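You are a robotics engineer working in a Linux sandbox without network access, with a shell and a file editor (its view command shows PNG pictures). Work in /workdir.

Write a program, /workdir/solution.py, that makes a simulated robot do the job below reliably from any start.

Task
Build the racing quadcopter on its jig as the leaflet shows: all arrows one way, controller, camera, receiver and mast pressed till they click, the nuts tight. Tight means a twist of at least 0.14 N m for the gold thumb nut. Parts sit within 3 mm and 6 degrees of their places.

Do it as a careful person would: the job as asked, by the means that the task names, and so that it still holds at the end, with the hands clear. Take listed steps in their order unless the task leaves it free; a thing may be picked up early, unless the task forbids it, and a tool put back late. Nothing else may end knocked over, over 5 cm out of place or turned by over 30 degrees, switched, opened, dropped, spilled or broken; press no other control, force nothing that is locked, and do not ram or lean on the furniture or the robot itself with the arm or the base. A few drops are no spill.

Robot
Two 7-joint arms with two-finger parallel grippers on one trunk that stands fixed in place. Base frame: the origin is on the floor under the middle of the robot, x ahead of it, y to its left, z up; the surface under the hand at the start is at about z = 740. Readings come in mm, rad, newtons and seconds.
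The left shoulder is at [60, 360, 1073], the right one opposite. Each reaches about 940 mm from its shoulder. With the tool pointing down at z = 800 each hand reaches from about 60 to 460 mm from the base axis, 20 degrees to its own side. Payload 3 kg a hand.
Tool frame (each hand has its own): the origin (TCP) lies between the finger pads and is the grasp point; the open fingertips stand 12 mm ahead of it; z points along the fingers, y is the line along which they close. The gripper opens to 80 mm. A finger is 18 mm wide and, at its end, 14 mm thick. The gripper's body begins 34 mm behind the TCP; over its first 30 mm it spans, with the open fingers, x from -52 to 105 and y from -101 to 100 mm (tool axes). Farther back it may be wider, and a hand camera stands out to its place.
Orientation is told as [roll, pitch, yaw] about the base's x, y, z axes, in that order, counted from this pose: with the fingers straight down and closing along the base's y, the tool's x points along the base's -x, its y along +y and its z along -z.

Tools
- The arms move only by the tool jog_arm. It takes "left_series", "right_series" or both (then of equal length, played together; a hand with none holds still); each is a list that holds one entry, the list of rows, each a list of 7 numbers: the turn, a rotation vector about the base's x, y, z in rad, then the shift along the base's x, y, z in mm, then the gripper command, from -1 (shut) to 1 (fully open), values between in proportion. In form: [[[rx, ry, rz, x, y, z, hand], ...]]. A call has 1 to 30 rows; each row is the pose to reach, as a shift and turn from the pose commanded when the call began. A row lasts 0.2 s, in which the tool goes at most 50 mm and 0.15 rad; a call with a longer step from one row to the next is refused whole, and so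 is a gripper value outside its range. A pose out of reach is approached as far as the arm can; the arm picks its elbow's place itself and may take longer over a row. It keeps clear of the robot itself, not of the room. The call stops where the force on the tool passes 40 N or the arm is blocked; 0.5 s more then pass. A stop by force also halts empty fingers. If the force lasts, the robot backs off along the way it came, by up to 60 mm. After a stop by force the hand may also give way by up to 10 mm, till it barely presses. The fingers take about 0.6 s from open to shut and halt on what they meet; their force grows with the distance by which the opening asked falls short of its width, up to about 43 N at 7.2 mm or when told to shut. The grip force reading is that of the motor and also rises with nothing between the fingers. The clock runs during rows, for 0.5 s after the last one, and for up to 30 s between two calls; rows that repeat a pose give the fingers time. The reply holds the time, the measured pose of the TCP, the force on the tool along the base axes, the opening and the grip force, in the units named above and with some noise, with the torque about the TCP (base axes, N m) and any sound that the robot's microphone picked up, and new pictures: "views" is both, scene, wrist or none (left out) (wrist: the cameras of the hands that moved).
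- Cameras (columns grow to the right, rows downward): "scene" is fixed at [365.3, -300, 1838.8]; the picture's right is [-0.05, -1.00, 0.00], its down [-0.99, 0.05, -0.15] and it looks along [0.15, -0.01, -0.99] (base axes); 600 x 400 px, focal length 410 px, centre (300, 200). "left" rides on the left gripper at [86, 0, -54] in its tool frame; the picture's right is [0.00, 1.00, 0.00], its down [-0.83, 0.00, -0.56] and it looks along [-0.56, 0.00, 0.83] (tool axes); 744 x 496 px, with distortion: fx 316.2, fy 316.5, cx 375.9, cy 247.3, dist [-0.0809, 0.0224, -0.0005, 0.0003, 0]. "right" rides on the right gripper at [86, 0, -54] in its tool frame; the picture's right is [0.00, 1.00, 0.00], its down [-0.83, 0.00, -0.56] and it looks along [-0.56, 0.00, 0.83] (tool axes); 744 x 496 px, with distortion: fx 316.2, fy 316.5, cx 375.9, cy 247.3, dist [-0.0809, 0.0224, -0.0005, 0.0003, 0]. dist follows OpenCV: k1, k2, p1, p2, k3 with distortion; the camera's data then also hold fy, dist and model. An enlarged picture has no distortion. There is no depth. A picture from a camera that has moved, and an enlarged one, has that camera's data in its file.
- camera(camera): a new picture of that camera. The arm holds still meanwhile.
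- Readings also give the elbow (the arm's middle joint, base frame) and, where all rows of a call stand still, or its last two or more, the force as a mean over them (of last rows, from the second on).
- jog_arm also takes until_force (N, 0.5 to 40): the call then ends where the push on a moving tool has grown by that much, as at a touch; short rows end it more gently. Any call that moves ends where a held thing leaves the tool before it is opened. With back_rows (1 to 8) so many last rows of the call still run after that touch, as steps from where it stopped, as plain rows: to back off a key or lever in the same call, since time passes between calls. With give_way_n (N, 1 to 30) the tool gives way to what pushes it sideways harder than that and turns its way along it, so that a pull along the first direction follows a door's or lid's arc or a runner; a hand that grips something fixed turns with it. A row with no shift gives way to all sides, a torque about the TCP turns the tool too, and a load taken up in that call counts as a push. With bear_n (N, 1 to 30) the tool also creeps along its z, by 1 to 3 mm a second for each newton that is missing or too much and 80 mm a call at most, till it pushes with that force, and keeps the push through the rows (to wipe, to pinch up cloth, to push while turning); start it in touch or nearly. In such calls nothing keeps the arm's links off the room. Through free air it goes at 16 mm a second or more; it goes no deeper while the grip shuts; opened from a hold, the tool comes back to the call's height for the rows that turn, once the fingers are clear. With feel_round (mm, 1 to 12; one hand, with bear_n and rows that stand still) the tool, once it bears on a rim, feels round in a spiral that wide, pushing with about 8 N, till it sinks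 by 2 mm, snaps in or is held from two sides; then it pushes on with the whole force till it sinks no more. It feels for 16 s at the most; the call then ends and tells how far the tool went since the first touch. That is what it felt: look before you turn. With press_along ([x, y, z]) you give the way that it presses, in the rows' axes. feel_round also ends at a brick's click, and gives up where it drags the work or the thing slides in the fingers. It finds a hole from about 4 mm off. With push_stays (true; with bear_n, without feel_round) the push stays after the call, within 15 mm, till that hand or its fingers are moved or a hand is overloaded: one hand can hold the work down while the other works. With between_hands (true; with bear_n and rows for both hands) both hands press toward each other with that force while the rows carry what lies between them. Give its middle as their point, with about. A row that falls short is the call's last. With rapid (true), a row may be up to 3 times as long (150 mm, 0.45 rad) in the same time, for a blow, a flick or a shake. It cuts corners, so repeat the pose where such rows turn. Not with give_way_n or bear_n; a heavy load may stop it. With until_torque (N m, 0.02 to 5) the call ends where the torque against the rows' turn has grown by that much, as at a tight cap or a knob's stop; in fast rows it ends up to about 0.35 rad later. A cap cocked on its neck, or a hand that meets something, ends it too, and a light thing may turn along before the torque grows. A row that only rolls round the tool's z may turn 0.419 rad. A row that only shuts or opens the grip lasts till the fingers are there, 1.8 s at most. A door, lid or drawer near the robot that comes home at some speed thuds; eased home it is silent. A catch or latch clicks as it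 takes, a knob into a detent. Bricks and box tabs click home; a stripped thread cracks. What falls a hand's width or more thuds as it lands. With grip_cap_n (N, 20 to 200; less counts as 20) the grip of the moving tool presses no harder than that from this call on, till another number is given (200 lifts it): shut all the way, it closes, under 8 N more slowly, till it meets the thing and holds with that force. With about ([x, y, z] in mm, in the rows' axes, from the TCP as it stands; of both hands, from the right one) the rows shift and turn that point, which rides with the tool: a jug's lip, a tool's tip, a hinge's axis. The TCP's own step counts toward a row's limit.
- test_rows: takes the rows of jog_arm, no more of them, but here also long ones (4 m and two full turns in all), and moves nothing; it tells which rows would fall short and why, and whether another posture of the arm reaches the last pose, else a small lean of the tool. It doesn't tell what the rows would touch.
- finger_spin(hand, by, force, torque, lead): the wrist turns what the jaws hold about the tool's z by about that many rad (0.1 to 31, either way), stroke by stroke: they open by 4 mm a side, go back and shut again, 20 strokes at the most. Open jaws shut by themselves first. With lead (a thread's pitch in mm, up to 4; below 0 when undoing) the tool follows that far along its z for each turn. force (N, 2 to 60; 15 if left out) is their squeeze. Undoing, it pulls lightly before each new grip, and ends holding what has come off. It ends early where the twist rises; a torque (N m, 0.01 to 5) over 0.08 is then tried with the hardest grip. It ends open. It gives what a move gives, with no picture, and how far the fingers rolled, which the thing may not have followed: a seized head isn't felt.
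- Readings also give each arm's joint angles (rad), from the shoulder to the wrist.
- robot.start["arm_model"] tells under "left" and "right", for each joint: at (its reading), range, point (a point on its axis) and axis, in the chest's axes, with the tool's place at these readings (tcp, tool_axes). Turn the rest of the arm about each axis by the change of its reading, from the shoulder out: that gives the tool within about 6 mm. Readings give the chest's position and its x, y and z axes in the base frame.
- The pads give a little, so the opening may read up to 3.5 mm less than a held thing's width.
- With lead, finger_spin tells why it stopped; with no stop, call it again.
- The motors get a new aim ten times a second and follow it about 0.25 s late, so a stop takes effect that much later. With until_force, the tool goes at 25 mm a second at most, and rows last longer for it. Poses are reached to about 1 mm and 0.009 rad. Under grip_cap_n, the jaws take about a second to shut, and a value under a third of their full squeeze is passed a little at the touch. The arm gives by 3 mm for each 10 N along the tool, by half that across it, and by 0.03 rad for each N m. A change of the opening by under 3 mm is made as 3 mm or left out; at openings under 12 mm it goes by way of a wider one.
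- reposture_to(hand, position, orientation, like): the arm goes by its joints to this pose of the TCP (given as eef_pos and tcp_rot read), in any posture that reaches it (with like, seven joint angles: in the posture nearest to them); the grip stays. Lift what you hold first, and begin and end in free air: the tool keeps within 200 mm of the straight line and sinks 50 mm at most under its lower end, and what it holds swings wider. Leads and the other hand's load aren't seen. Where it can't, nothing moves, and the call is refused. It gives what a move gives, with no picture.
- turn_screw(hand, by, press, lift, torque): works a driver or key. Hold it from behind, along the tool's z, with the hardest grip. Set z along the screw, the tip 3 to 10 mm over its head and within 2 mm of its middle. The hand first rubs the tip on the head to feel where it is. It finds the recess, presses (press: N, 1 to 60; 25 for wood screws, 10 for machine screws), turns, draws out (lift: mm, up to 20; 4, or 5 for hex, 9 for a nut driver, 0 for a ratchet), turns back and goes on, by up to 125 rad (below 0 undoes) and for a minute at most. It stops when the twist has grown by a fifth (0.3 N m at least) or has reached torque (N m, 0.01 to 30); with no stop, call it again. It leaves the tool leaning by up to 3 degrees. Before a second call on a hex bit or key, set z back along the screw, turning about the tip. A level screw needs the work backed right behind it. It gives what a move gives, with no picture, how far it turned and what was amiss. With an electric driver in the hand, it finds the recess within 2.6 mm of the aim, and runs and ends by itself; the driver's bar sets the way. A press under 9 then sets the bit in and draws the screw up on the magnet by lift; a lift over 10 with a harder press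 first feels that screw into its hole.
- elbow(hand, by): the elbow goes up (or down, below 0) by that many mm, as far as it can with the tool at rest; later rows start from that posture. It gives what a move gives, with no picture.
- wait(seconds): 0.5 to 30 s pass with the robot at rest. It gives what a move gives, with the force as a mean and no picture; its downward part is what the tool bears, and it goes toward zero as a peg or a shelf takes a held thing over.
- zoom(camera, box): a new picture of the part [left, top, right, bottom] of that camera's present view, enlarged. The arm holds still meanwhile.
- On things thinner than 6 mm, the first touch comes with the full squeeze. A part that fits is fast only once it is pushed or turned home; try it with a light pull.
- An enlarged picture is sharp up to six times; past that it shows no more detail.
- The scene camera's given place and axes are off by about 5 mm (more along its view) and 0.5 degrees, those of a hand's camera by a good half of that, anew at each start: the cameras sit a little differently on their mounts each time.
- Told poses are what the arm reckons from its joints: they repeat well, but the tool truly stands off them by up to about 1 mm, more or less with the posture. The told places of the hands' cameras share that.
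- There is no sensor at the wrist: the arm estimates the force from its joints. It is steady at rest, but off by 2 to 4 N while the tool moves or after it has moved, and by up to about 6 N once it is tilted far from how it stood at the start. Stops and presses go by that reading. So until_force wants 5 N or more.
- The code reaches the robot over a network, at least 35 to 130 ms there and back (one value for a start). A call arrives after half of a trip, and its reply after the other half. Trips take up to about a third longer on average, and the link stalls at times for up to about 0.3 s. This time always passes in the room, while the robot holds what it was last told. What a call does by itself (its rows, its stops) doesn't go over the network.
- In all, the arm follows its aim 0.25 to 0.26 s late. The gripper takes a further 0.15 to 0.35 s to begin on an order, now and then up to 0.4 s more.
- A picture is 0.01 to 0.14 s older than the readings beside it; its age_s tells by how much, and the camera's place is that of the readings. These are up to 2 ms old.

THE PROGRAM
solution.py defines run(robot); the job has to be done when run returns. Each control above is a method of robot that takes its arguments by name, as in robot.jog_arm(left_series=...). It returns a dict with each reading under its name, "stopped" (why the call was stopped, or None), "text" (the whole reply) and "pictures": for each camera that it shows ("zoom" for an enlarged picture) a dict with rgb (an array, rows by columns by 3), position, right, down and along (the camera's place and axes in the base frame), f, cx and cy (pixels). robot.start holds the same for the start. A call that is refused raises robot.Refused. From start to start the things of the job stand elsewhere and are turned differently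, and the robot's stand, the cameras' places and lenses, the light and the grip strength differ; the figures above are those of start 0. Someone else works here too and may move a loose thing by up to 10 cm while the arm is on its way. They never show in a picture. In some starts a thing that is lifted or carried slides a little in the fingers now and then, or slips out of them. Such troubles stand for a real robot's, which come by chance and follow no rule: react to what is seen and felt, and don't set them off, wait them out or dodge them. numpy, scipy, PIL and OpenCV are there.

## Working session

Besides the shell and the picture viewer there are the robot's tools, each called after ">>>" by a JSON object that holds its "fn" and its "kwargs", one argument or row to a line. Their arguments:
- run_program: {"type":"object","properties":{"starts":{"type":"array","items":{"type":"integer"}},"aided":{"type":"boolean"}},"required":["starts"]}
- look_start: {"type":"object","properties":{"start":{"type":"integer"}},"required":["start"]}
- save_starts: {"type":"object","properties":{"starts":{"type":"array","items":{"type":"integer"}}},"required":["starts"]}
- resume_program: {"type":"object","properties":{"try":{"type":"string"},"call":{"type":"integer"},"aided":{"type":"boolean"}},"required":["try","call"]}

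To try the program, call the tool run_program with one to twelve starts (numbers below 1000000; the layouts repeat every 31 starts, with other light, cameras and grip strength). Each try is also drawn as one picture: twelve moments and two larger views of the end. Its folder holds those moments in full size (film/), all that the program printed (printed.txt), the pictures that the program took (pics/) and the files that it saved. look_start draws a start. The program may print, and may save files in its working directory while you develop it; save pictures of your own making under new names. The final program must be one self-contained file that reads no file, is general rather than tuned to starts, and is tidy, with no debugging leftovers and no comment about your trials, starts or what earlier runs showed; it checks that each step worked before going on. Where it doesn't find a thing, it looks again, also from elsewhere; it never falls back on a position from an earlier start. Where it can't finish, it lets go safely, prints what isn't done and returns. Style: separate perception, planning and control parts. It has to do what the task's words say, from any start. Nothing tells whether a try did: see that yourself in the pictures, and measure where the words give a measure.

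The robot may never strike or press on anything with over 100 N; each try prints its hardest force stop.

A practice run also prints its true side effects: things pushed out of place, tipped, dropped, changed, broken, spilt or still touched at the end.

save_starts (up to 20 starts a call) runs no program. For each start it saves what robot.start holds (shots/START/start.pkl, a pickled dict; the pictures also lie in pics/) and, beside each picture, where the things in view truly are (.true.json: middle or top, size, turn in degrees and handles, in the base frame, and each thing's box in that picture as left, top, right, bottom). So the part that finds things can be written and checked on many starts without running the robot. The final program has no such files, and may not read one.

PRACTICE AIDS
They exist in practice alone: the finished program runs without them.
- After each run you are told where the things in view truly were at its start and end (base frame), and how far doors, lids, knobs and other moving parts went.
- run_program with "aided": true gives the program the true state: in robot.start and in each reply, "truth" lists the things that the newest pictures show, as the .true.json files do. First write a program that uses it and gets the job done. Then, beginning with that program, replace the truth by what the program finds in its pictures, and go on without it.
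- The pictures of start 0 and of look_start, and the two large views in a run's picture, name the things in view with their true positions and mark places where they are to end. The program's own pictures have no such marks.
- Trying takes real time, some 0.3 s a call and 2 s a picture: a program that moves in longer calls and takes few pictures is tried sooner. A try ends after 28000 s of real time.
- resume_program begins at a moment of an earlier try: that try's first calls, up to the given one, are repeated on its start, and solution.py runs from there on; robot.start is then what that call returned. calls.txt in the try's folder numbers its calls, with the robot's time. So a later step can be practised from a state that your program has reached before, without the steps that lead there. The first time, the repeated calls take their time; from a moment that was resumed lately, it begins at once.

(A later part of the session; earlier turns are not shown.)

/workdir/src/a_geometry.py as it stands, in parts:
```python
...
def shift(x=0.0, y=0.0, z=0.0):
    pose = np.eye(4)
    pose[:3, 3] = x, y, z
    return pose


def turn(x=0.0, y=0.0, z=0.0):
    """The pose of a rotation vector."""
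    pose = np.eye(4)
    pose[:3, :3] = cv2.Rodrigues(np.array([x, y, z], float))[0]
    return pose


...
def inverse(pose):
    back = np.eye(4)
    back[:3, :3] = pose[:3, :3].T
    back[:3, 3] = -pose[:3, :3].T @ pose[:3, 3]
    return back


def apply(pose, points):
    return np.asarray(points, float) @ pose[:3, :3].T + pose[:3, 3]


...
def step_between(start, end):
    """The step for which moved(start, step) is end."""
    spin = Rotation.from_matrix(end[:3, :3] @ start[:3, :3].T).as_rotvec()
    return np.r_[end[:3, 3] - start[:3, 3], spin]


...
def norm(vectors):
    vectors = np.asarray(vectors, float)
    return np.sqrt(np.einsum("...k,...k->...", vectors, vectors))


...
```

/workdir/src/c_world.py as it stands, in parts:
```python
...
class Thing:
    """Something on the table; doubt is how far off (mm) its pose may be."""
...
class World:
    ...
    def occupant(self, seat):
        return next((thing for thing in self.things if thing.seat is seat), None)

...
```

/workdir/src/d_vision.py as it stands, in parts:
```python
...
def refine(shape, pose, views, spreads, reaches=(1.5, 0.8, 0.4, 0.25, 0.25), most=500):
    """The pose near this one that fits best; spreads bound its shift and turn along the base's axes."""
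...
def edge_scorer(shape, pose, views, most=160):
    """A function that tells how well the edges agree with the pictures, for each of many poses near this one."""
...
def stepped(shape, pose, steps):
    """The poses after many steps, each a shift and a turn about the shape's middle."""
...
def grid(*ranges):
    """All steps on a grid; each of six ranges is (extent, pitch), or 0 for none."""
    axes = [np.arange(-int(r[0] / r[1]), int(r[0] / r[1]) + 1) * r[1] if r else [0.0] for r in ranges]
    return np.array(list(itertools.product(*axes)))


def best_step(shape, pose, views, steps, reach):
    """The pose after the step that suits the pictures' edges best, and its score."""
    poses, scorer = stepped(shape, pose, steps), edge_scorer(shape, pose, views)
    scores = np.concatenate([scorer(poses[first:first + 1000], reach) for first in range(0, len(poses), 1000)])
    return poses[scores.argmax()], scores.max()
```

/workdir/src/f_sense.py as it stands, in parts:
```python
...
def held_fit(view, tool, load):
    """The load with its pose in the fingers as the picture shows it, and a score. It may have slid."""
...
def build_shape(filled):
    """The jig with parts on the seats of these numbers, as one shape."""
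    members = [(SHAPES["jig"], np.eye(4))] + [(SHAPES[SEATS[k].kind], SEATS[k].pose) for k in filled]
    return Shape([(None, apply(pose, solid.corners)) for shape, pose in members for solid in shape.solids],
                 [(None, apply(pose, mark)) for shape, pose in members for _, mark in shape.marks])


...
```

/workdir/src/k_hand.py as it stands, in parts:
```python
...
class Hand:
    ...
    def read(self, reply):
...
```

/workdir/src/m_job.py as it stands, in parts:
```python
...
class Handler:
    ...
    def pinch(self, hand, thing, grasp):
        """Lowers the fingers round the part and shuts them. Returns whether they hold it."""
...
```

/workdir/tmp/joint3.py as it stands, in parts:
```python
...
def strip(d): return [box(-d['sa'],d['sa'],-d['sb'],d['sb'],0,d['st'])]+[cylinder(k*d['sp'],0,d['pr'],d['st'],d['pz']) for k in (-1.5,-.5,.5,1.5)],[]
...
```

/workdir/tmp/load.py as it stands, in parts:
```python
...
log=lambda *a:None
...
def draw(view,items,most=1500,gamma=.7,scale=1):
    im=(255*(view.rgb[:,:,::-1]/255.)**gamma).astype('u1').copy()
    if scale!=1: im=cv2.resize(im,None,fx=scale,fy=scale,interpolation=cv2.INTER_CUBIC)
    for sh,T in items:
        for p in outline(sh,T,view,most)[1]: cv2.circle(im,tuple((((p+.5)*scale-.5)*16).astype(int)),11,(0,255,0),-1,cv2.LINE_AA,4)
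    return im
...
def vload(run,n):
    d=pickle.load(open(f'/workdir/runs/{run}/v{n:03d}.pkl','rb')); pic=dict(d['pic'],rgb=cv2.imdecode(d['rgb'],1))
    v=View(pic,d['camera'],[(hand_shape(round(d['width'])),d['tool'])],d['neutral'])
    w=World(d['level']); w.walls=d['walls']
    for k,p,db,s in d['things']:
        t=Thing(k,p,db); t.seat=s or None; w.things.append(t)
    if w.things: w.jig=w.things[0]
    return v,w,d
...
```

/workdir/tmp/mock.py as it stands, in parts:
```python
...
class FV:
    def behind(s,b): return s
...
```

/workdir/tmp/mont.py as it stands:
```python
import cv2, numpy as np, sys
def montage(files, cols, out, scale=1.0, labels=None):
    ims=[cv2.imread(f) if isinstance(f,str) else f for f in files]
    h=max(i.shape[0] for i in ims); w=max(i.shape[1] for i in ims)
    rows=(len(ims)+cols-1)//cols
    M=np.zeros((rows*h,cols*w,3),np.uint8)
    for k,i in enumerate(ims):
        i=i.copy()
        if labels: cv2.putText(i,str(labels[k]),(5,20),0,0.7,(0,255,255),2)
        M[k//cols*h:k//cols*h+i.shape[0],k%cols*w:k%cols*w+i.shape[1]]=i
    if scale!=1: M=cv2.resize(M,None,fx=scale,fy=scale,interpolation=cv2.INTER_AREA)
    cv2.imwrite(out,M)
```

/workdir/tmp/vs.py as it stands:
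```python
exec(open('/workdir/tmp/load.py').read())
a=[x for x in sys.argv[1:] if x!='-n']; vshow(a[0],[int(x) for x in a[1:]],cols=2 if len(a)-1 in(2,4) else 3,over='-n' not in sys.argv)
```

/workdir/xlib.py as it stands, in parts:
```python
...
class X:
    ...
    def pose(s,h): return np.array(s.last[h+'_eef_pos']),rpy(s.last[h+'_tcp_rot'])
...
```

```bash
cd /workdir && cp -r src bak/src_ctx9_start && export OMP_NUM_THREADS=1 && cat tmp/mock.py | head -120 && (python3 tmp/mock.py $(seq 0 15) > tmp/mockA.txt 2>&1 &) && (python3 tmp/mock.py $(seq 16 30) > tmp/mockB.txt 2>&1 &) ; cat devlog.py; cat tmp/lg.sh
```

```text
"""kinematic stand-in for the robot: python3 tmp/mock.py [-v] layouts"""
exec(open('/workdir/tmp/load.py').read())
V='-v' in sys.argv
class L:
    t=0; notes=[]
    def __call__(s,*a):
        if a[0]=='take' and (a[3]!='direct' or abs(a[7])>8): s.notes.append(f"{a[1].replace(' ','')[:7]}:{a[2][0]}{dict(direct='',skew='~',relay='>')[a[3]]}"+(f"{a[7]}" if abs(a[7])>8 else '')+(f"!{a[9]}" if a[9]>688 else ''))
        if a[0]=='stroke': s.notes.append(f'HOE({a[1]},{norm(a[3]):.0f},{a[4]},{a[5]})')
        if V and a[0] in('take','set down','stroke','blocked','tidy'): print(*a,flush=True)
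    def say(s,*a): print('   !',*a,flush=True)
    def __getattr__(s,k): return lambda *a:None
log=L(); LIMIT=99; SPINS=6
def jog(h,steps,**o):
    p0=h.pose; h.stopped=None
    for st in steps:
        q=h.arm.track(h.joints,moved(p0,np.array(st)))
        if q is None or h.arm.slack(q)<-0.9: print('   ! IK fail',h.side,moved(p0,np.array(st))[:3,3]); break
        h.joints=q; h.pose=moved(p0,np.array(st))
    log.t+=.2*len(steps)+.6; h.width=h.opening if h.opening else h.expect
def use(h,tool,**a):
    h.stopped='torque asked for'
    if tool=='reposture_to':
        q=np.array(a['like']); log.t+=.9+1.31*np.abs(q-h.joints).max(); h.joints=q; h.pose=h.arm.forward(q)[0]; h.stopped=None
        if V and abs(q[2])>.1: print('   swivel',q[2])
Hand.jog=jog; Hand.use=use
_p=Handler.pinch
def pinch(s,h,t,g): h.expect=g.pinch.width-1.5; return _p(s,h,t,g)
Handler.pinch=pinch
def inspect(s,h,t):
    t.put(t.pose,.4)
    for o in s.world.loose():
        if o.doubt>1 and norm(o.middle-t.middle)<45: o.put(o.pose,.8)
    return True
Scout.inspect=inspect; Scout.measure_load=lambda s,h,v=None:True; Scout.finds_seated=lambda *a:True; Scout.take_stock=lambda *a:None
Handler.press_home=lambda *a:True
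def search(s,kind,near=None): raise Unfinished('search '+kind)
Scout.search=search
def again(s,t,near):
    if not s.look_at(near): print('   ! no view',near)
    t.put(t.pose,2)
Scout.find_again=again
class FV:
    def behind(s,b): return s
Hand.look=lambda h,a=None:FV(); build_fit=lambda w,v:Fit(w.jig.pose,1,0)
def setup(n):
    global J
    class R: start=pickle.load(open(f'shots/{n}/start.pkl','rb'))
    J=Job(R); d=pickle.load(open(f'worlds/{n}.pkl','rb')); w=J.world
    w.things=[Thing(*t) for t in d['things']]; w.jig=w.things[0]; w.level,w.walls,w.clutter=d['level'],d['walls'],d['clutter']
    for h in J.rig.hands.values(): h.pose=PARKS[h.side]; h.joints=h.arm.posture(h.pose)
    J.rig.working=None
    return J
if __name__=='__main__':
  for n in [int(a) for a in sys.argv[1:] if a[0]!='-']:
    setup(n); t0=time.time(); log.t=0; log.notes=[]; print('==',n,flush=True)
    try:
        for seat in SEATS: J.fill(seat)
        J.withdraw()
    except Unfinished as e: print('   FAILED',e,20-len(J.world.open_seats()))
    print('  ',' '.join(log.notes),f'sim {log.t:.0f} cpu {time.time()-t0:.0f}',flush=True)
import pickle, time, numpy as np
class Log:
    def __init__(s): s.f=open('log.txt','w'); s.c=open('calls_log.txt','w'); s.t=0; s.n=0; s.calls=0; s.truth=None; s.t0=time.time(); s.keep=False; s.seen={}
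    def __call__(s,*a):
        line=f'{s.t:6.1f} '+' '.join(map(str,a)); print(line,file=s.f,flush=True); print(line,file=s.c,flush=True)
    def say(s,*a): s(*a); print(f'{s.t:.0f}',*a)
    def call(s,hand,rows,options):
        print(f'   jog {hand.side} n={len(rows)} last={np.round(rows[-1],2)} {options}',file=s.c)
    def reply(s,hand,reply):
        s.t=reply['t']; s.truth=reply.get('truth')
        extra=[l for l in reply['text'].split('\n') if not l.startswith(('t:','left_','right_','chest')) and 'joints allow' not in l and not l.startswith('stops so far')]
        print(f'   -> {s.t:.1f} {hand.side[0]} {hand.pose[:3,3].round(2)} F{hand.force} w{hand.width} q{hand.joints[[2,6]]}',(reply['stopped'] or '').split('; the comm')[0],[e for e in extra if e and e!=reply['stopped']] or '',{k:v for k,v in reply.items() if 'allow' not in k and '_mean' not in k and not k.startswith(('stop','the ')) and k not in('stopped','text','t','pictures','truth','arm_model') and not k.startswith(('chest',)) and k.split('_',1)[-1] not in('eef_pos','tcp_rot','force','wrist_torque','width','finger_force','joint angles','elbow')} or '',file=s.c,flush=True)
    def view(s,hand,view,picture):
        s.n+=1; w=s.world
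        pickle.dump(dict(pic={k:v for k,v in picture.items() if k!='rgb'},rgb=__import__('cv2').imencode('.png',view.rgb)[1],camera=view.camera,tool=hand.pose,width=hand.width,side=hand.side,neutral=hand.neutral,t=s.t,
            things=[(t.kind,t.pose,t.doubt,bool(t.seat)) for t in w.things],level=w.level,walls=w.walls,load=hand.load and (hand.load.thing.kind,hand.load.hold)),open(f'v{s.n:03d}.pkl','wb'))
        print(f'   view {s.n}',file=s.c); print(f'   view {s.n}',file=s.f)
    def dump(s,w):
        pickle.dump(dict(things=[(t.kind,t.pose,t.doubt) for t in w.things],level=w.level,walls=w.walls,clutter=w.clutter,truth=s.truth),open('world.pkl','wb'))
#!/bin/sh
# tmp/lg.sh RUN [from] [to]: condensed log
awk -v a=${2:-0} -v b=${3:-99999} '/^ *view/{v=$2; next} {t=$1+0; if(t>=a&&t<=b){ if(v!=""){printf "(v%s) ",v; v=""}; print}}' /workdir/runs/$1/log.txt | grep -v " found \|  colours" | sed 's/  */ /g; s/\[ /[/g' | cut -c1-${W:-170}
```

```bash
cd /workdir && ls runs | tail -20 && tmp/lg.sh 020_start67 | tail -70
```

```text
017_start57
017_start58
017_start59
017_start60
017_start61
018_start33
018_start38
018_start44
018_start51
018_start59
018_start61
019_start35
020_start62
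020_start63
020_start64
020_start65
020_start66
020_start67
020_start69
020_start72
 819.4 no entry nut 7.7
(v103) 821.8 held nut 0.77 [0.15 0.02 -0.09 -0.01 0.06 -0.01] 0.76 [0.85 0.06 -0.5 -0.15 0.44 -0.01]
 821.8 build 0.31 [-0.34 -0.1 0.07 -0.03 -0.02 0.56]
 827.7 down [0.2 -0.21 8.19 0.14 -0.2 -0.01] [-1. 1.5 0.9]
 827.7 no entry nut 8.2
(v104) 830.1 held nut 0.77 [0.1 0.01 -0.06 -0. 0.02 -0.01] 0.76 [0.69 0.04 -0.41 0.01 0.31 -0.02]
 830.1 build 0.32 [-0.38 -0.23 0.06 -0.02 -0.01 0.72]
 834.1 down [0.53 -0.4 8.07 -0.15 0.22 -0. ] [-0.4 1. 0.5]
 834.1 no entry nut 8.1
(v105) 838.9 held nut 0.76 [0. 0.02 0.03 0.02 0.28 0.02] 0.76 [-0.25 -0.03 0.15 0.48 -0.05 0.08]
 838.9 set down nut [714.47 -305.33 739.58] 2 30
(v106) 847.8 close nut 0.8 0.78 1.1
 847.8 inspect nut 0.78 [-0.38 -0.95 0. -0. -0. -0.98]
 848.9 take nut right direct [0 0 7] 0.0 [714.09 -306.27 754.08] 0 29 579
 854.3 gripped 18.9 20.2
(v107) 856.3 held nut 0.69 [-0.71 -0.04 0.01 -0.08 -0.96 0.02] 0.72 [-1.8 0.14 0.63 -0.24 -1.69 -0.09]
(v108) 860.8 held nut 0.78 [0.08 0.14 -0.04 -0.06 -0.25 -0. ] 0.77 [0.08 0.19 -0.05 -0.27 -0.3 -0.02]
 860.8 build 0.35 [-0.56 -0.4 0.22 -0.05 -0.02 0.18]
 867.0 down [0.39 0.31 8.17 0.3 -0.1 0.11] [0.1 0.6 1.8]
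 867.0 no entry nut 8.2
(v109) 869.5 held nut 0.77 [0.01 0.02 -0.02 -0.05 -0.04 -0.01] 0.77 [0.03 0.06 -0.03 -0.22 -0.03 -0.02]
 869.5 build 0.32 [-0.49 -0.19 -0.02 -0.01 -0.01 0.49]
 875.2 down [0.06 0.59 8.25 -0.08 0.24 -0. ] [0.4 0.8 1.2]
 875.2 no entry nut 8.2
(v110) 877.8 held nut 0.78 [0.04 -0. -0. -0.05 0.03 -0. ] 0.77 [0.05 0.02 -0.01 -0.21 0.06 -0.01]
 877.8 build 0.35 [-0.41 -0.17 0.11 -0.03 -0.01 0.18]
 883.2 down [1.66 -0.3 4.4 0.05 -0.13 -0.06] [3.2 1.7 0.4]
 885.5 SEATED nut
(v111) 890.9 close nut 0.75 0.73 1.4
 890.9 inspect nut 0.73 [-0.33 0.19 -0.02 -0. -0. -2.52]
 892.0 take nut right direct [0 0 7] 0.0 [820.62 -477.97 754.07] 0 -82 691
 896.4 gripped 19.8 20.2
(v112) 898.4 held nut 0.72 [-0.93 0.05 -0.2 0.05 -0.65 0.01] 0.72 [-1.12 0.07 -0.1 0.25 -0.91 -0.03]
(v113) 903.4 held nut 0.73 [0.19 -0.07 -0.03 0.04 0.14 0. ] 0.74 [-0.12 -0.11 0.16 0.11 0.06 0.03]
 903.4 build 0.83 [1.1 -0.02 0.19 0.01 -0.04 -0.02]
 908.9 down [1.01 -0.64 4.3 0.41 -0.25 -0.06] [0.3 1.4 1.7]
 911.0 SEATED nut
(v114) 917.6 close nut 0.77 0.77 0.1
 917.6 inspect nut 0.77 [2.58 0.62 0.12 -0. -0. -4.61]
 919.3 take nut right relay [0 0 7] 0.4 [488.93 328.06 754.8 ] -15 45 688
 923.9 gripped 19.9 20.2
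(v115) 925.7 held nut 0.68 [0.75 0.04 -0.44 0.35 0.17 -0.17] 0.77 [2.4 -0.04 -1.51 0.77 0.72 -0.11]
(v116) 929.5 held nut 0.74 [-0.18 0.01 0.1 -0.02 -0.17 0. ] 0.74 [-0.25 0.01 0.15 -0.02 -0.21 -0. ]
 929.5 set down nut [484.47 39.67 739.58] -16 15
(v117) 939.1 close nut 0.77 0.77 0.9
 939.1 inspect nut 0.77 [1.6 1.11 -0.01 0. -0. 0.81]
 940.3 take nut right direct [0 0 7] 0.0 [486.07 40.78 754.07] 0 16 509
 944.6 gripped 20.0 20.2
(v118) 946.5 held nut 0.67 [-0.49 0.07 0.12 0.17 -0.36 0.01] 0.68 [-1.21 -0.04 0.56 0.08 -0.88 -0.06]
(v119) 952.0 held nut 0.73 [0.06 -0.05 0.03 -0.06 -0.09 -0. ] 0.76 [-0.23 0.04 0.19 -0.55 -0.27 0.04]
 952.0 build 0.38 [-0.41 -0.36 0.13 0.03 -0.02 -0.29]
 957.6 down [0.76 -0. 4.6 0.08 -0.26 0.06] [4.4 0.7 0.6]
 959.9 SEATED nut
(v120) 968.5 close mast 0.82 0.82 0.1
 968.5 inspect mast 0.82 [0.07 0.86 0.21 -0.01 0.01 1.63]
 970.1 take mast left relay [0. 0. 38.] 0.89 [893. 301.43 786.6 ] -34 26 676
 975.4 gripped 36.7 38
(v121) 977.4 held mast 0.84 [0.14 -0.12 0.23 0.13 0.55 -0.12] 0.59 [-1.73 0.02 2.46 -0.12 -2.7 0.06]
(v122) 983.9 held mast 0.8 [0.09 -0.04 -0.07 0.06 -0.04 -0.02] 0.8 [0.12 -0.05 -0.1 0.32 -0.05 0.35]
 983.9 set down mast [464.47 -35.33 739.58] -35 -65
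(v123) 999.0 close mast 0.87 0.86 0.1
 999.0 inspect mast 0.74 [0.94 0.38 0.17 -0.02 0.01 -0.08]
1000.2 take mast right direct [0. 0. 38.] 0.0 [465.41 -34.94 784.25] 0 -4 439
1005.3 gripped 36.7 38
(v124) 1007.2 held mast 0.85 [-0.38 -0.35 -0.22 0.54 0.49 0.01] 0.86 [-0.36 -0.37 -0.24 0.63 0.45 -0.03]
(v125) 1012.7 held mast 0.77 [-0.02 -0.07 -0. 0.11 -0.05 -0.01] 0.78 [-0.03 -0.08 -0.01 0.18 -0.11 -0.06]
1012.7 build 0.47 [0.89 0.04 0.31 -0.04 0. -0.15]
1018.0 down [0.17 0.4 1.39 -0.21 -0.06 -0.06] [-2.2 -0.4 6.3]
1021.1 pressed [0.67 0. -1.51 0.36 0.17 -0.06] [0.7 0.2 1.9] snap
1023.5 SEATED mast
```

```bash
cd /workdir && grep -h " build " runs/020_start*/log.txt | awk '{print $3}' | sort -n | awk '{a[NR]=$1} END{print NR, a[1],a[int(NR*.1)],a[int(NR*.25)],a[int(NR*.5)],a[int(NR*.75)]}'; tmp/lg.sh 020_start67 | grep -E "build|SEATED|no entry" | cut -c1-90 | head -50; python3 tmp/vs.py 020_start67 103 110 113 119
```

```text
245 0.31 0.53 0.65 0.74 0.85
 147.6 build 0.9 [0.95 0.18 0.13 0.18 0.03 -0.06]
(v23) 156.3 build 0.87 [0.65 1.07 0.24 0.1 0.04 0.1 ]
 156.3 SEATED bottom plate
 175.1 build 0.83 [1.11 -0.3 0.21 -0. 0.08 -0.03]
(v27) 186.4 build 0.87 [1.7 -0.37 0.21 -0.04 0.14 -0.14]
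 186.4 SEATED orange arm
 211.2 build 0.86 [1.61 0.13 0.58 0.03 0.04 -0.01]
(v31) 222.6 build 0.9 [1.18 -0.25 0.13 0.04 0.03 -0.13]
 222.6 SEATED orange arm
 244.4 build 0.8 [1.2 0.42 0.09 0.12 0.08 -0.16]
(v35) 256.1 build 0.64 [1.62 -0.11 0.07 0.06 0.04 0.06]
 256.1 SEATED white arm
 284.2 build 0.84 [1.48 0.49 0.17 -0.04 0.04 -0. ]
(v39) 295.6 build 0.92 [1.59 0.16 0.26 -0.01 -0.01 -0.11]
 295.6 SEATED white arm
 315.7 build 0.83 [1.37 0.24 0.33 -0.01 -0.01 -0.01]
(v43) 326.9 build 0.84 [1.73 0.25 0.38 0. 0.03 -0.13]
 326.9 SEATED deck plate
 368.6 build 0.42 [1.38 0.73 0.04 0. -0. -0.19]
(v50) 378.6 build 0.88 [1.43 0.58 0.4 0. -0.01 -0.15]
 378.6 SEATED power board
 397.8 build 0.74 [1.26 0.23 -0.01 0.02 0.01 -0.03]
 408.5 SEATED controller
 455.3 build 0.73 [1.6 -0.08 0.09 0.01 0.01 0.01]
 465.8 SEATED receiver
 533.5 build 0.5 [0.43 0.38 0.15 -0.02 -0.03 0.72]
 544.8 SEATED camera
 564.8 build 0.69 [1.07 0.62 -0.1 0.01 -0.03 0.42]
(v72) 576.9 build 0.76 [1.33 0.75 0.05 -0. -0.03 0.42]
 576.9 SEATED standoff
 606.4 build 0.46 [0.32 -0.01 0.22 -0.03 0.02 0.57]
(v76) 616.9 build 0.49 [0.55 -0.6 -0.36 0.03 0. 0.72]
 616.9 SEATED standoff
 662.0 build 0.63 [1.41 -0.12 0.12 0.02 0.02 -0.15]
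(v83) 672.9 build 0.63 [1.59 0.25 0.1 -0. -0.01 -0.22]
 672.9 SEATED standoff
 714.6 build 0.66 [1.45 -0.29 0.07 -0.04 0.04 0.01]
(v90) 725.8 build 0.32 [-0.44 -0.22 -0.11 0.02 -0. -0.85]
 725.8 SEATED standoff
 746.2 build 0.8 [0.63 -0.1 0.15 0.04 0.02 -0.15]
(v94) 755.2 build 0.72 [1.1 -0.09 0.2 0.03 0.05 -0.03]
 755.2 SEATED top plate
 772.2 build 0.75 [1.43 -0.14 0.23 0.01 -0.02 0.27]
 780.1 SEATED nut
 796.6 build 0.32 [-0.41 -0.11 0.03 -0.01 -0.01 0.74]
 802.7 no entry nut 7.7
 805.2 build 0.32 [-0.51 -0.18 -0.03 -0. -0.01 0.58]
 811.0 no entry nut 7.7
 813.4 build 0.31 [-0.56 -0.05 0.11 -0.03 -0.02 0.6 ]
 819.4 no entry nut 7.7
```

View /workdir/tmp/o.png

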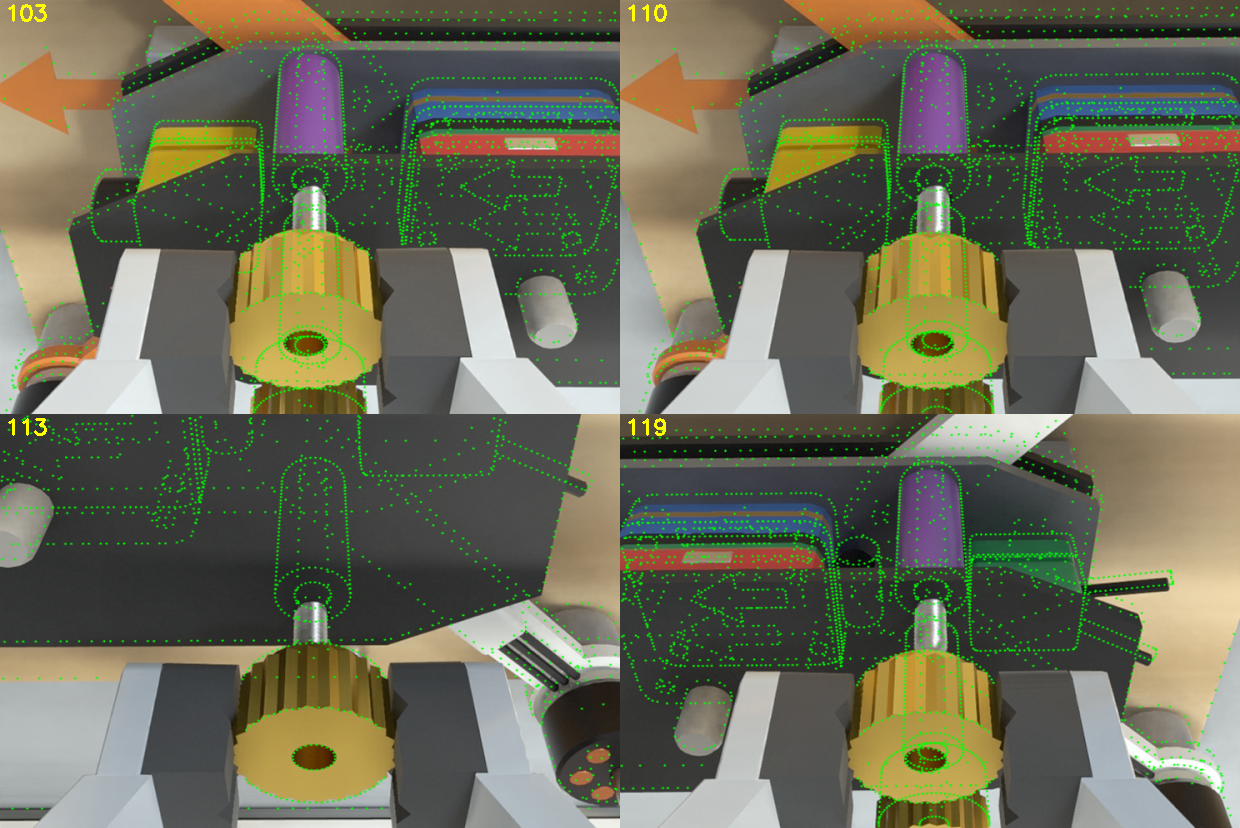

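```bash
cd /workdir && cat tmp/wl.py tmp/vs.py tmp/load.py; cat tmp/mockA.txt tmp/mockB.txt | cut -c1-250
```

```text
"""wl(run,view) -> mock Job with the world saved at that view"""
import sys; A=sys.argv[1:]; sys.argv=sys.argv[:1]; __name__='x'
exec(open('/workdir/tmp/mock.py').read())
def wl(run,n):
    J=setup(int(run.split('start')[1])%31); v,w0,d=vload(run,n); w=J.world
    w.things=w0.things; w.jig=w.things[0]; w.level,w.walls=w0.level,w0.walls; w.clutter=pickle.load(open(f'runs/{run}/world.pkl','rb'))['clutter']
    for t in w.things:
        if t.seat: t.seat=min([s for s in SEATS if s.kind==t.kind],key=lambda s:norm((w.jig.pose@s.pose-t.pose)[:3,3]))
    return J,w,v,d
exec(open('/workdir/tmp/load.py').read())
a=[x for x in sys.argv[1:] if x!='-n']; vshow(a[0],[int(x) for x in a[1:]],cols=2 if len(a)-1 in(2,4) else 3,over='-n' not in sys.argv)
import sys,pickle,glob,json,time,os
sys.path[:0]=['/workdir/tmp','/workdir']
log=lambda *a:None
for f_ in sorted(glob.glob('/workdir/src/[a-y]_*.py')): exec(compile(open(f_).read(),f_,'exec'))
from mont import montage
np.set_printoptions(suppress=True,precision=2,linewidth=170)
def campose(p):
    T=np.eye(4); R=np.array([p['right'],p['down'],p['along']]).T; u,_,v=np.linalg.svd(R); T[:3,:3]=u@v; T[:3,3]=p['position']; return T
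def draw(view,items,most=1500,gamma=.7,scale=1):
    im=(255*(view.rgb[:,:,::-1]/255.)**gamma).astype('u1').copy()
    if scale!=1: im=cv2.resize(im,None,fx=scale,fy=scale,interpolation=cv2.INTER_CUBIC)
    for sh,T in items:
        for p in outline(sh,T,view,most)[1]: cv2.circle(im,tuple((((p+.5)*scale-.5)*16).astype(int)),11,(0,255,0),-1,cv2.LINE_AA,4)
    return im
NAMES={'bottom plate':'bottom plate','orange motor arm':'orange arm','white motor arm':'white arm','grey deck plate':'deck plate','blue power board':'power board','purple standoff':'standoff','top plate':'top plate','red flight controller':'controller','yellow nose camera':'camera','green tail receiver':'receiver','white compass mast':'mast','gold thumb nut':'nut'}
def truepose(t):
    k=NAMES[t['name']]; return k,shift(*t['centre'])@turn(0,0,t['yaw']*DEG)@(turn(np.pi/2,0,0) if k=='camera' and t['tilt']>80 else np.eye(4))@shift(*-SHAPES[k].middle)
def vload(run,n):
    d=pickle.load(open(f'/workdir/runs/{run}/v{n:03d}.pkl','rb')); pic=dict(d['pic'],rgb=cv2.imdecode(d['rgb'],1))
    v=View(pic,d['camera'],[(hand_shape(round(d['width'])),d['tool'])],d['neutral'])
    w=World(d['level']); w.walls=d['walls']
    for k,p,db,s in d['things']:
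        t=Thing(k,p,db); t.seat=s or None; w.things.append(t)
    if w.things: w.jig=w.things[0]
    return v,w,d
def vshow(run,ns,out='tmp/o.png',cols=3,over=True):
    ims=[]
    for n in ns:
        v,w,d=vload(run,n); it=[(t.shape,d['tool']@d['load'][1] if d['load'] and False else t.pose) for t in w.things]
        if d['load']: it.append((SHAPES[d['load'][0]],d['tool']@d['load'][1]))
        im=draw(v,it if over else [],400); im=cv2.resize(im,(620,414),interpolation=cv2.INTER_AREA); cv2.putText(im,str(n),(5,20),0,.7,(0,255,255),2); ims.append(im)
    while len(ims)%cols and len(ims)>cols: ims.append(ims[0]*0)
    cv2.imwrite('/workdir/'+out,np.vstack([np.hstack(ims[i:i+cols]) for i in range(0,len(ims),cols)]))
== 0
   bottomp:l>-26 nut:r>49!690 powerbo:r~-15 receive:r~ camera:r>-26 camera:r>-26 sim 636 cpu 11
== 1
   deckpla:r> standof:r> bottomp:l> receive:r>-26 camera:r~ camera:r>-26 standof:l>-15 standof:r>-26 nut:r>-15 mast:l> sim 722 cpu 15
== 2
== 16
   standof:r> standof:r> nut:r>49 nut:r>-15 nut:r>-15 bottomp:l> whitear:r>-15 whitear:r>-15 powerbo:r>49 receive:r~ camera:r~-26 camera:r>-26 standof:l>-26 mast:l> sim 829 cpu 18
== 17
   receive:r~55 nut:r>-15 powerbo:r~-26!690 whitear:r>-15 camera:l>-26 standof:l>-15 topplat:l> mast:l>-26 sim 717 cpu 12
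== 18
```

```bash
cd /workdir && export OMP_NUM_THREADS=1 && cat > tmp/bf.py <<'EOF'
exec(open('/workdir/tmp/load.py').read())
import re
def seats(w):
    for t in w.things:
        if t.seat: t.seat=min([s for s in SEATS if s.kind==t.kind],key=lambda s:norm((w.jig.pose@s.pose-t.pose)[:3,3]))
def bviews(run):
    v=None; out=[]
    for l in open(f'runs/{run}/log.txt'):
        if l.strip().startswith('view'): v=int(l.split()[1])
        elif ' build ' in l: out.append((v,float(l.split()[2])))
    return out
for run in sys.argv[1:]:
    for n,s0 in bviews(run):
        if s0>0.62: continue
        v,w,d=vload(run,n); seats(w)
        if d['load']: v=v.behind([(SHAPES[d['load'][0]],d['tool']@d['load'][1])])
        shape = build_shape(tuple(k for k, seat in enumerate(SEATS) if w.occupant(seat)))
        t0=time.time()
        a=refine(shape, w.jig.pose, [v], [1, 1, 0.25, 0.001, 0.001, 0.005], (1.5, 0.8, 0.4, 0.25), 2500)
        t1=time.time()
        sc=edge_scorer(shape,w.jig.pose,[v],2500); ps=stepped(shape,w.jig.pose,grid((3,0.5),(3,0.5),0,0,0,0)); r=ps[sc(ps,0.25).argmax()]
        b=refine(shape, r, [v], [1, 1, 0.25, 0.001, 0.001, 0.005], (0.6, 0.4, 0.25), 2500)
        f=lambda x:(step_between(w.jig.pose,x)*[1,1,1,57,57,57])[[0,1,2,5]]
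        print(run[-2:],n,d['load'] and d['load'][0],round(a.score,2),f(a.pose),'|',f(r)[:2],round(b.score,2),f(b.pose),round(t1-t0,2),round(time.time()-t1,2))
EOF
python3 tmp/bf.py 020_start6{2,3,4,6,7,9} 020_start72
```

```text
62 76 None 0.65 [-0.01  0.89  0.22  0.09] | [0. 1.] 0.64 [-0.03  1.1   0.07  0.07] 0.18 0.18
62 79 standoff 0.67 [-0.13  0.55  0.1   0.14] | [0.  0.5] 0.67 [-0.13  0.55  0.1   0.14] 0.11 0.16
62 83 standoff 0.6 [-0.15  0.53  0.28  0.1 ] | [0.  0.5] 0.6 [-0.15  0.53  0.28  0.1 ] 0.12 0.22
62 84 None 0.59 [-0.3  -0.47  0.16 -0.51] | [ 0. -1.] 0.68 [-0.26 -0.87  0.18 -0.26] 0.13 0.25
62 87 standoff 0.59 [-0.06 -0.49  0.34 -0.25] | [ 0.  -0.5] 0.58 [-0.09 -0.63  0.19 -0.05] 0.17 0.19
62 88 None 0.57 [ 0.21 -0.31  0.18 -0.16] | [ 0.5 -0.5] 0.57 [ 0.23 -0.41  0.16 -0.09] 0.16 0.14
62 108 nut 0.64 [-0.09  0.09  0.18 -0.15] | [0. 0.] 0.64 [-0.08  0.07  0.17 -0.13] 0.19 0.19
62 111 mast 0.56 [-0.09 -0.21  0.25  0.15] | [ 0.5 -0.5] 0.55 [ 0.01 -0.26  0.17  0.1 ] 0.2 0.19
63 71 standoff 0.65 [ 0.25 -0.02 -0.09  0.05] | [0.5 0. ] 0.66 [ 0.25 -0.05 -0.06  0.06] 0.08 0.25
63 72 None 0.64 [-0.28  1.24  0.14  0.25] | [0.  1.5] 0.66 [-0.3   1.45  0.01  0.24] 0.18 0.16
63 79 standoff 0.6 [ 0.28  0.45  0.02 -0.43] | [0.5 0.5] 0.6 [ 0.26  0.48  0.05 -0.37] 0.15 0.18
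63 86 standoff 0.63 [-0.16 -0.76  0.05 -0.23] | [ 0. -1.] 0.63 [-0.15 -0.77  0.03 -0.21] 0.12 0.25
64 66 deck plate 0.45 [ 1.   -0.14  0.28 -0.23] | [1.  1.5] 0.72 [ 1.19  1.31  0.55 -0.06] 0.13 0.21
64 73 power board 0.46 [ 1.13 -0.5   0.1   0.23] | [ 1.5 -0.5] 0.7 [ 1.37 -0.21  0.52 -0.25] 0.07 0.17
64 77 controller 0.59 [ 1.16  0.65 -0.08 -0.06] | [1.5 0.5] 0.62 [ 1.5   0.23  0.43 -0.22] 0.08 0.22
64 92 camera 0.4 [ 0.6   1.3   0.11 -0.11] | [1.5 1.5] 0.56 [1.48 1.08 0.34 0.17] 0.14 0.16
64 95 standoff 0.7 [ 1.34  1.06  0.4  -0.22] | [1.5 1.5] 0.69 [ 1.49  1.35  0.17 -0.05] 0.18 0.15
64 96 None 0.65 [ 1.16  1.07  0.58 -0.1 ] | [1.  1.5] 0.69 [0.96 1.15 0.58 0.19] 0.11 0.15
64 99 standoff 0.53 [0.7  1.21 0.49 0.12] | [1.5 0.5] 0.54 [ 1.46  0.83  0.21 -0.05] 0.11 0.17
64 100 None 0.4 [0.65 0.69 0.13 0.13] | [2.  0.5] 0.61 [ 1.77  0.79  0.33 -0.14] 0.09 0.21
64 103 standoff 0.73 [ 1.26  0.89  0.38 -0.19] | [1.5 0.5] 0.73 [ 1.26  0.89  0.39 -0.19] 0.18 0.17
64 111 None 0.38 [ 0.76  0.51  0.28 -0.12] | [1.5 0.5] 0.7 [ 1.02  0.44  0.21 -0.61] 0.16 0.17
64 114 top plate 0.62 [ 0.96  0.13  0.56 -0.09] | [1.5 0.5] 0.82 [ 1.16  0.63  0.41 -0.27] 0.18 0.25
64 122 nut 0.57 [0.84 0.65 0.23 0.05] | [1.  0.5] 0.57 [0.83 0.65 0.25 0.07] 0.13 0.2
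67 49 power board 0.42 [ 1.38  0.73  0.04 -0.19] | [2. 1.] 0.67 [ 1.9   0.77  0.11 -0.09] 0.12 0.15
67 68 camera 0.52 [0.61 0.37 0.21 0.66] | [1.5 0.5] 0.78 [1.52 0.38 0.24 0.23] 0.13 0.24
67 75 standoff 0.43 [0.01 0.15 0.3  0.59] | [2. 0.] 0.66 [ 1.6  -0.04  0.15  0.25] 0.1 0.2
67 76 None 0.42 [-0.08 -0.13 -0.36  1.06] | [2.  0.5] 0.67 [1.87 0.54 0.38 0.12] 0.17 0.15
67 90 None 0.65 [ 1.62 -0.7   0.21  0.07] | [ 2. -1.] 0.71 [ 1.22 -0.84  0.72 -0.08] 0.09 0.15
67 100 nut 0.62 [ 1.64 -0.48 -0.03 -0.01] | [ 1.5 -0.5] 0.62 [ 1.75 -0.55 -0.14 -0.03] 0.1 0.2
67 101 nut 0.64 [ 1.65 -0.55  0.05 -0.03] | [ 1.5 -0.5] 0.64 [ 1.71 -0.58 -0.01 -0.04] 0.11 0.2
67 102 nut 0.64 [ 1.54 -0.37 -0.03 -0.02] | [1.5 0. ] 0.65 [ 1.48 -0.3   0.07 -0.04] 0.18 0.24
67 103 nut 0.65 [ 1.68 -0.37 -0.    0.01] | [1.5 0. ] 0.65 [ 1.69 -0.39 -0.   -0.01] 0.12 0.26
67 104 nut 0.64 [ 1.5  -0.58 -0.03 -0.03] | [ 1.5 -0.5] 0.65 [ 1.58 -0.62 -0.12 -0.03] 0.13 0.15
67 108 nut 0.65 [ 1.66 -0.55  0.01 -0.07] | [ 1.5 -0.5] 0.66 [ 1.74 -0.63 -0.09 -0.05] 0.18 0.16
67 109 nut 0.64 [ 1.56 -0.55  0.03 -0.02] | [ 1.5 -0.5] 0.65 [ 1.66 -0.6  -0.07 -0.04] 0.14 0.16
67 110 nut 0.54 [ 1.41 -0.34  0.16  0.09] | [ 2.  -0.5] 0.65 [ 1.79 -0.44  0.02 -0.01] 0.13 0.25
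67 119 nut 0.66 [ 1.64 -0.18  0.09  0.06] | [ 1.5 -0.5] 0.67 [ 1.78 -0.22 -0.    0.09] 0.16 0.27
67 125 mast 0.55 [ 1.32 -0.19  0.2   0.03] | [1.5 0. ] 0.57 [ 1.53 -0.24  0.    0.13] 0.2 0.26
69 71 standoff 0.4 [ 0.35  0.21  0.39 -0.18] | [1.5 1. ] 0.73 [ 1.38  0.95  0.42 -0.07] 0.12 0.18
69 72 None 0.59 [0.75 0.88 0.33 0.27] | [1.  1.5] 0.72 [0.5  1.43 0.67 0.07] 0.18 0.22
69 75 standoff 0.64 [0.9  0.46 0.09 0.41] | [1. 1.] 0.58 [ 1.17  0.9  -0.22  0.12] 0.13 0.18
69 76 None 0.38 [ 0.5  -0.14 -0.07  0.53] | [1.5 0. ] 0.45 [ 1.5   0.12 -0.01  0.16] 0.14 0.19
69 81 standoff 0.68 [ 1.15  0.8  -0.04 -0.01] | [1.5 1. ] 0.67 [ 1.14  0.86 -0.08 -0.07] 0.1 0.15
69 108 mast 0.55 [0.72 0.19 0.11 0.13] | [1. 0.] 0.53 [0.79 0.16 0.04 0.06] 0.15 0.17
72 53 controller 0.64 [ 0.04 -0.05  0.16 -0.35] | [0. 0.] 0.63 [ 0.02 -0.08  0.16 -0.34] 0.15 0.22
72 70 None 0.53 [ 0.71  0.13 -0.15 -0.04] | [0.5 0. ] 0.53 [ 0.72  0.16 -0.14 -0.03] 0.12 0.18
72 84 None 0.56 [-0.14  0.44  0.55 -0.22] | [0.5 0.5] 0.59 [ 0.37  0.46 -0.14 -0.22] 0.1 0.2
72 109 mast 0.55 [-0.09  0.77  0.41 -0.07] | [0.5 1. ] 0.55 [ 0.13  1.19  0.14 -0.14] 0.19 0.25
```

```bash
cd /workdir && grep -h " held " runs/020_start*/log.txt | sed 's/\[[^]]*\]//g' | awk '{s=$(NF-1); t=$NF; m=(s>t?s:t); k=$3" "(NF>5?$4:""); if(m<0.56) print $1,k,m}' | sort -k2 | head -40; cat tmp/mockA.txt tmp/mockB.txt | cut -c1-250
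```

```text
63.5 bottom plate 0.29
70.5 bottom plate 0.3
108.1 bottom plate 0.41
114.2 bottom plate 0.42
== 0
   bottomp:l>-26 nut:r>49!690 powerbo:r~-15 receive:r~ camera:r>-26 camera:r>-26 sim 636 cpu 11
== 1
   deckpla:r> standof:r> bottomp:l> receive:r>-26 camera:r~ camera:r>-26 standof:l>-15 standof:r>-26 nut:r>-15 mast:l> sim 722 cpu 15
== 2
   nut:r>-15 bottomp:l> mast:l>28 nut:l>49!699 orangea:r40 HOE(power board,83,26,685) deckpla:r> powerbo:r>-15 receive:r>-26 camera:r> camera:r>-26 standof:l> sim 759 cpu 17
== 3
   standof:r> whitear:r49 HOE(nut,82,26,673) bottomp:l> orangea:r> orangea:r> receive:r~ camera:r>-26 standof:l>-15 nut:r>-26 nut:l>-15 mast:l> sim 772 cpu 26
== 4
   standof:r> topplat:r> nut:r>-15 deckpla:l> powerbo:r>15 camera:r>49 standof:l> standof:l>-15 standof:l>15 nut:r>-15 mast:l> sim 736 cpu 19
== 5
   topplat:r> deckpla:r> nut:r>-15 bottomp:l> powerbo:r> receive:r~ camera:r> camera:r>49 standof:l> standof:r>-26 nut:r>-15 mast:l>-34 sim 761 cpu 16
== 6
   deckpla:r> standof:r> nut:r> orangea:r-26 HOE(power board,66,21,695) bottomp:l> powerbo:r>-15!692 receive:r~-26 camera:r>40 camera:r>-26 standof:l> standof:l>-26 nut:r>-26 mast:l> sim 818 cpu 19
== 7
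== 16
   standof:r> standof:r> nut:r>49 nut:r>-15 nut:r>-15 bottomp:l> whitear:r>-15 whitear:r>-15 powerbo:r>49 receive:r~ camera:r~-26 camera:r>-26 standof:l>-26 mast:l> sim 829 cpu 18
== 17
   receive:r~55 nut:r>-15 powerbo:r~-26!690 whitear:r>-15 camera:l>-26 standof:l>-15 topplat:l> mast:l>-26 sim 717 cpu 12
== 18
   standof:r> nut:r>-15 nut:r>-15 bottomp:l> orangea:r>15 deckpla:l> control:r>28!694 camera:r>-26 standof:r>-26 mast:l>15 sim 702 cpu 14
== 19
   deckpla:r> mast:l>49!693 bottomp:l> orangea:r> control:r~-15 receive:r~ camera:r>49 standof:r>-15 standof:l>15 nut:r>15 sim 731 cpu 24
== 20
   standof:r> orangea:r40 HOE(power board,114,38,673) orangea:r49 HOE(nut,114,21,653) bottomp:r>-26 whitear:r> deckpla:l> camera:r>-26 standof:l>!692 nut:r>-15 sim 737 cpu 23
== 21
   standof:r> topplat:r> nut:r> whitear:r40 HOE(power board,82,21,686) whitear:r>15 powerbo:r>-15 receive:r>-15 camera:r>49 standof:r>-15 standof:l> nut:l> nut:r>-15 mast:l> sim 812 cpu 18
== 22
```

```bash
cd /workdir && export OMP_NUM_THREADS=1 && cat > tmp/e1.py <<'EOF'
import sys; sys.path.insert(0,'tmp'); from sub import sub
sub('f_','''    rough = best_step(shape, load.hold, [view], grid((12, 1), 0, (8, 1), 0, (0.36, max(0.03, 1 / shape.radius)), 0), 0.5)[0]
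    slid = refine(shape, rough, [view], [2, 0.5, 2, 0.03, 0.06, 0.02], (1.5, 1, 0.6, 0.4, 0.25, 0.2))
''','''    slides = grid((12, 1), 0, (8, 1), 0, (0.36, max(0.03, 1 / shape.radius)), 0)
    roughs = [best_step(shape, load.hold, [view], slides, 0.5)]
    if load.pinch.axis is None and load.thing.kind not in ROUND:  # it may also have spun about the pin that is held
        pin_at, slides = shift(*load.pinch.point), grid((3, 1.5), (1.5, 1.5), (4.5, 1.5), 0, (0.15, 0.03), 0)
        roughs += [best_step(shape, load.hold @ pin_at @ turn(z=spin) @ inverse(pin_at), [view], slides, 0.5)
                   for spin in np.arange(-36, 37, 2) * DEG]
    rough = max(roughs, key=lambda entry: entry[1])[0]
    slid = refine(shape, rough, [view], [2, 0.5, 2, 0.03, 0.06, 0.02], (1.5, 1, 0.6, 0.4, 0.25, 0.2))
''')
sub('f_','''    fit = refine(shape, world.jig.pose, [view], [1, 1, 0.25, 0.001, 0.001, 0.005], (1.5, 0.8, 0.4, 0.25), 2500)
''','''    rough = best_step(shape, world.jig.pose, [view], grid((3.5, 0.5), (3.5, 0.5), 0, 0, 0, 0), 0.25, 2500)[0]
    fit = refine(shape, rough, [view], [1, 1, 0.25, 0.001, 0.001, 0.005], (0.8, 0.5, 0.3, 0.25), 2500)
''')
sub('d_','''def best_step(shape, pose, views, steps, reach):''','''def best_step(shape, pose, views, steps, reach, most=160):''')
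sub('d_','''edge_scorer(shape, pose, views)
''','''edge_scorer(shape, pose, views, most)
''')
sub('d_','def edge_scorer(shape, pose, views, most=160):','def edge_scorer(shape, pose, views, most):')
EOF
python3 tmp/e1.py; tmp/lg.sh 020_start62 40 160; cat > tmp/hf.py <<'EOF'
exec(open('/workdir/tmp/load.py').read())
log=print
ims=[]
for n in map(int,sys.argv[2:]):
    v,w,d=vload(sys.argv[1],n); k,hold=d['load']
    pin=min(PINCHES[k],key=lambda p:norm(apply(hold,p.point)[:2]))
    t0=time.time(); l,s=held_fit(v,d['tool'],Load(Thing(k,np.eye(4),0),hold,pin)); print(pin,time.time()-t0)
    ims.append(cv2.resize(draw(v,[(SHAPES[k],d['tool']@l.hold)],500),(620,414),interpolation=cv2.INTER_AREA))
cv2.imwrite('tmp/o.png',np.hstack(ims))
EOF
python3 tmp/hf.py 020_start62 12 13
```

```text
(v11) 54.1 close bottom plate 0.9 0.23 16.1
 54.1 inspect bottom plate 0.9 [0.36 1.11 -0.01 -0.08 -0.3 -0.16]
 54.1 close nut 0.36 0.29 7.9
 56.0 take bottom plate left relay [40 22 40] 4.68 [831.47 32.43 800.07] -26 3 687
 61.4 gripped 4.2 5
(v12) 63.5 held bottom plate 0.2 [-0.06 0.38 0.03 -0.52 0.2 -0.04] 0.29 [0.4 -0.21 5.96 0.31 7.24 0.12]
(v13) 70.5 held bottom plate 0.21 [-0.13 0.36 0.18 -0.4 -0.35 -0.13] 0.3 [-9.77 -0.14 -10.37 0.66 5.69 -0.41]
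 70.5 set down bottom plate [433.09 108.61 739.56] -40 -86
 76.2 tidy nut [847. -12. 745.]
(v14) 86.7 close nut 0.87 0.76 0.9
 86.7 inspect nut 0.87 [-3.68 0.4 1.96 -0.55 -0.7 -2.36]
 88.2 take nut right relay [0 0 7] 1.05 [841.13 -11.56 757.8 ] 40 179 694
 93.2 gripped 18.9 20.2
(v15) 95.3 held nut 0.6 [1.51 0.1 0.3 0.08 -0.75 0.11] 0.66 [-4.03 0.19 1.28 -0.54 -11.49 -0.19]
(v16) 99.8 held nut 0.64 [-0.22 -0.02 0.05 0.02 -0.36 0.12] 0.66 [-1.25 0.06 0.55 0.16 -1.09 -0.43]
 99.8 set down nut [480.22 -300.07 739.56] 40 149
(v17) 114.5 close bottom plate 0.26 0.26 0.7
 114.5 inspect bottom plate 0.26 [-1.79 0.17 0.03 -0.33 -0.19 172.94]
 114.5 not there bottom plate [435. 110. 766.]
 114.5 find again bottom plate [435. 110. 766.]
(v19) 123.2 stock gone [] missing ['bottom plate']
(v20) 131.3 close bottom plate 0.89 0.88 0.1
 131.3 inspect bottom plate 0.88 [1.36 1.12 1.96 0.63 3.33 -0.79]
 132.8 take bottom plate right direct [0. 0. 2.] 0.35 [424.43 112.24 751.86] 0 17 521
 139.0 gripped 57.4 58
(v21) 141.0 held bottom plate 0.86 [-0.13 -0.02 -0.41 0.11 0.02 -0.09] 0.86 [-0.12 -0.02 -0.45 0.1 0.02 -0.09]
(v22) 147.5 held bottom plate 0.84 [-0.02 -0. -0.03 -0.03 0.02 0.01] 0.84 [-0.02 -0. -0.04 -0.03 0.02 0.01]
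 147.5 build 0.92 [0.12 0.27 0.09 0.03 -0.02 0. ]
 152.7 down [0.07 -0.37 0.19 0.13 0.05 -0.18] [-1.3 -0.9 5.3]
(v23) 156.1 build 0.89 [-0.11 0.81 0.08 0.03 -0. 0.02]
 156.1 seated? bottom plate 0.83 [0.01 -0.67 0. 0.08 0.03 -0.2 ]
 156.1 SEATED bottom plate
  held bottom plate 0.2 [-0.06  0.38  0.03 -0.52  0.2  -0.04] 0.84 [-2.91 -9.02 -5.43  8.57 -9.58 12.25]
Pinch(point=(40, 22, 40), axis=None, width=5, sink=6, least=3, cost=4, skew=False) 0.4850194454193115
  held bottom plate 0.21 [-0.13  0.36  0.18 -0.4  -0.35 -0.13] 0.86 [-2.68 -8.98 -5.42  8.52 -9.55 12.29]
Pinch(point=(40, 22, 40), axis=None, width=5, sink=6, least=3, cost=4, skew=False) 0.6478619575500488
```

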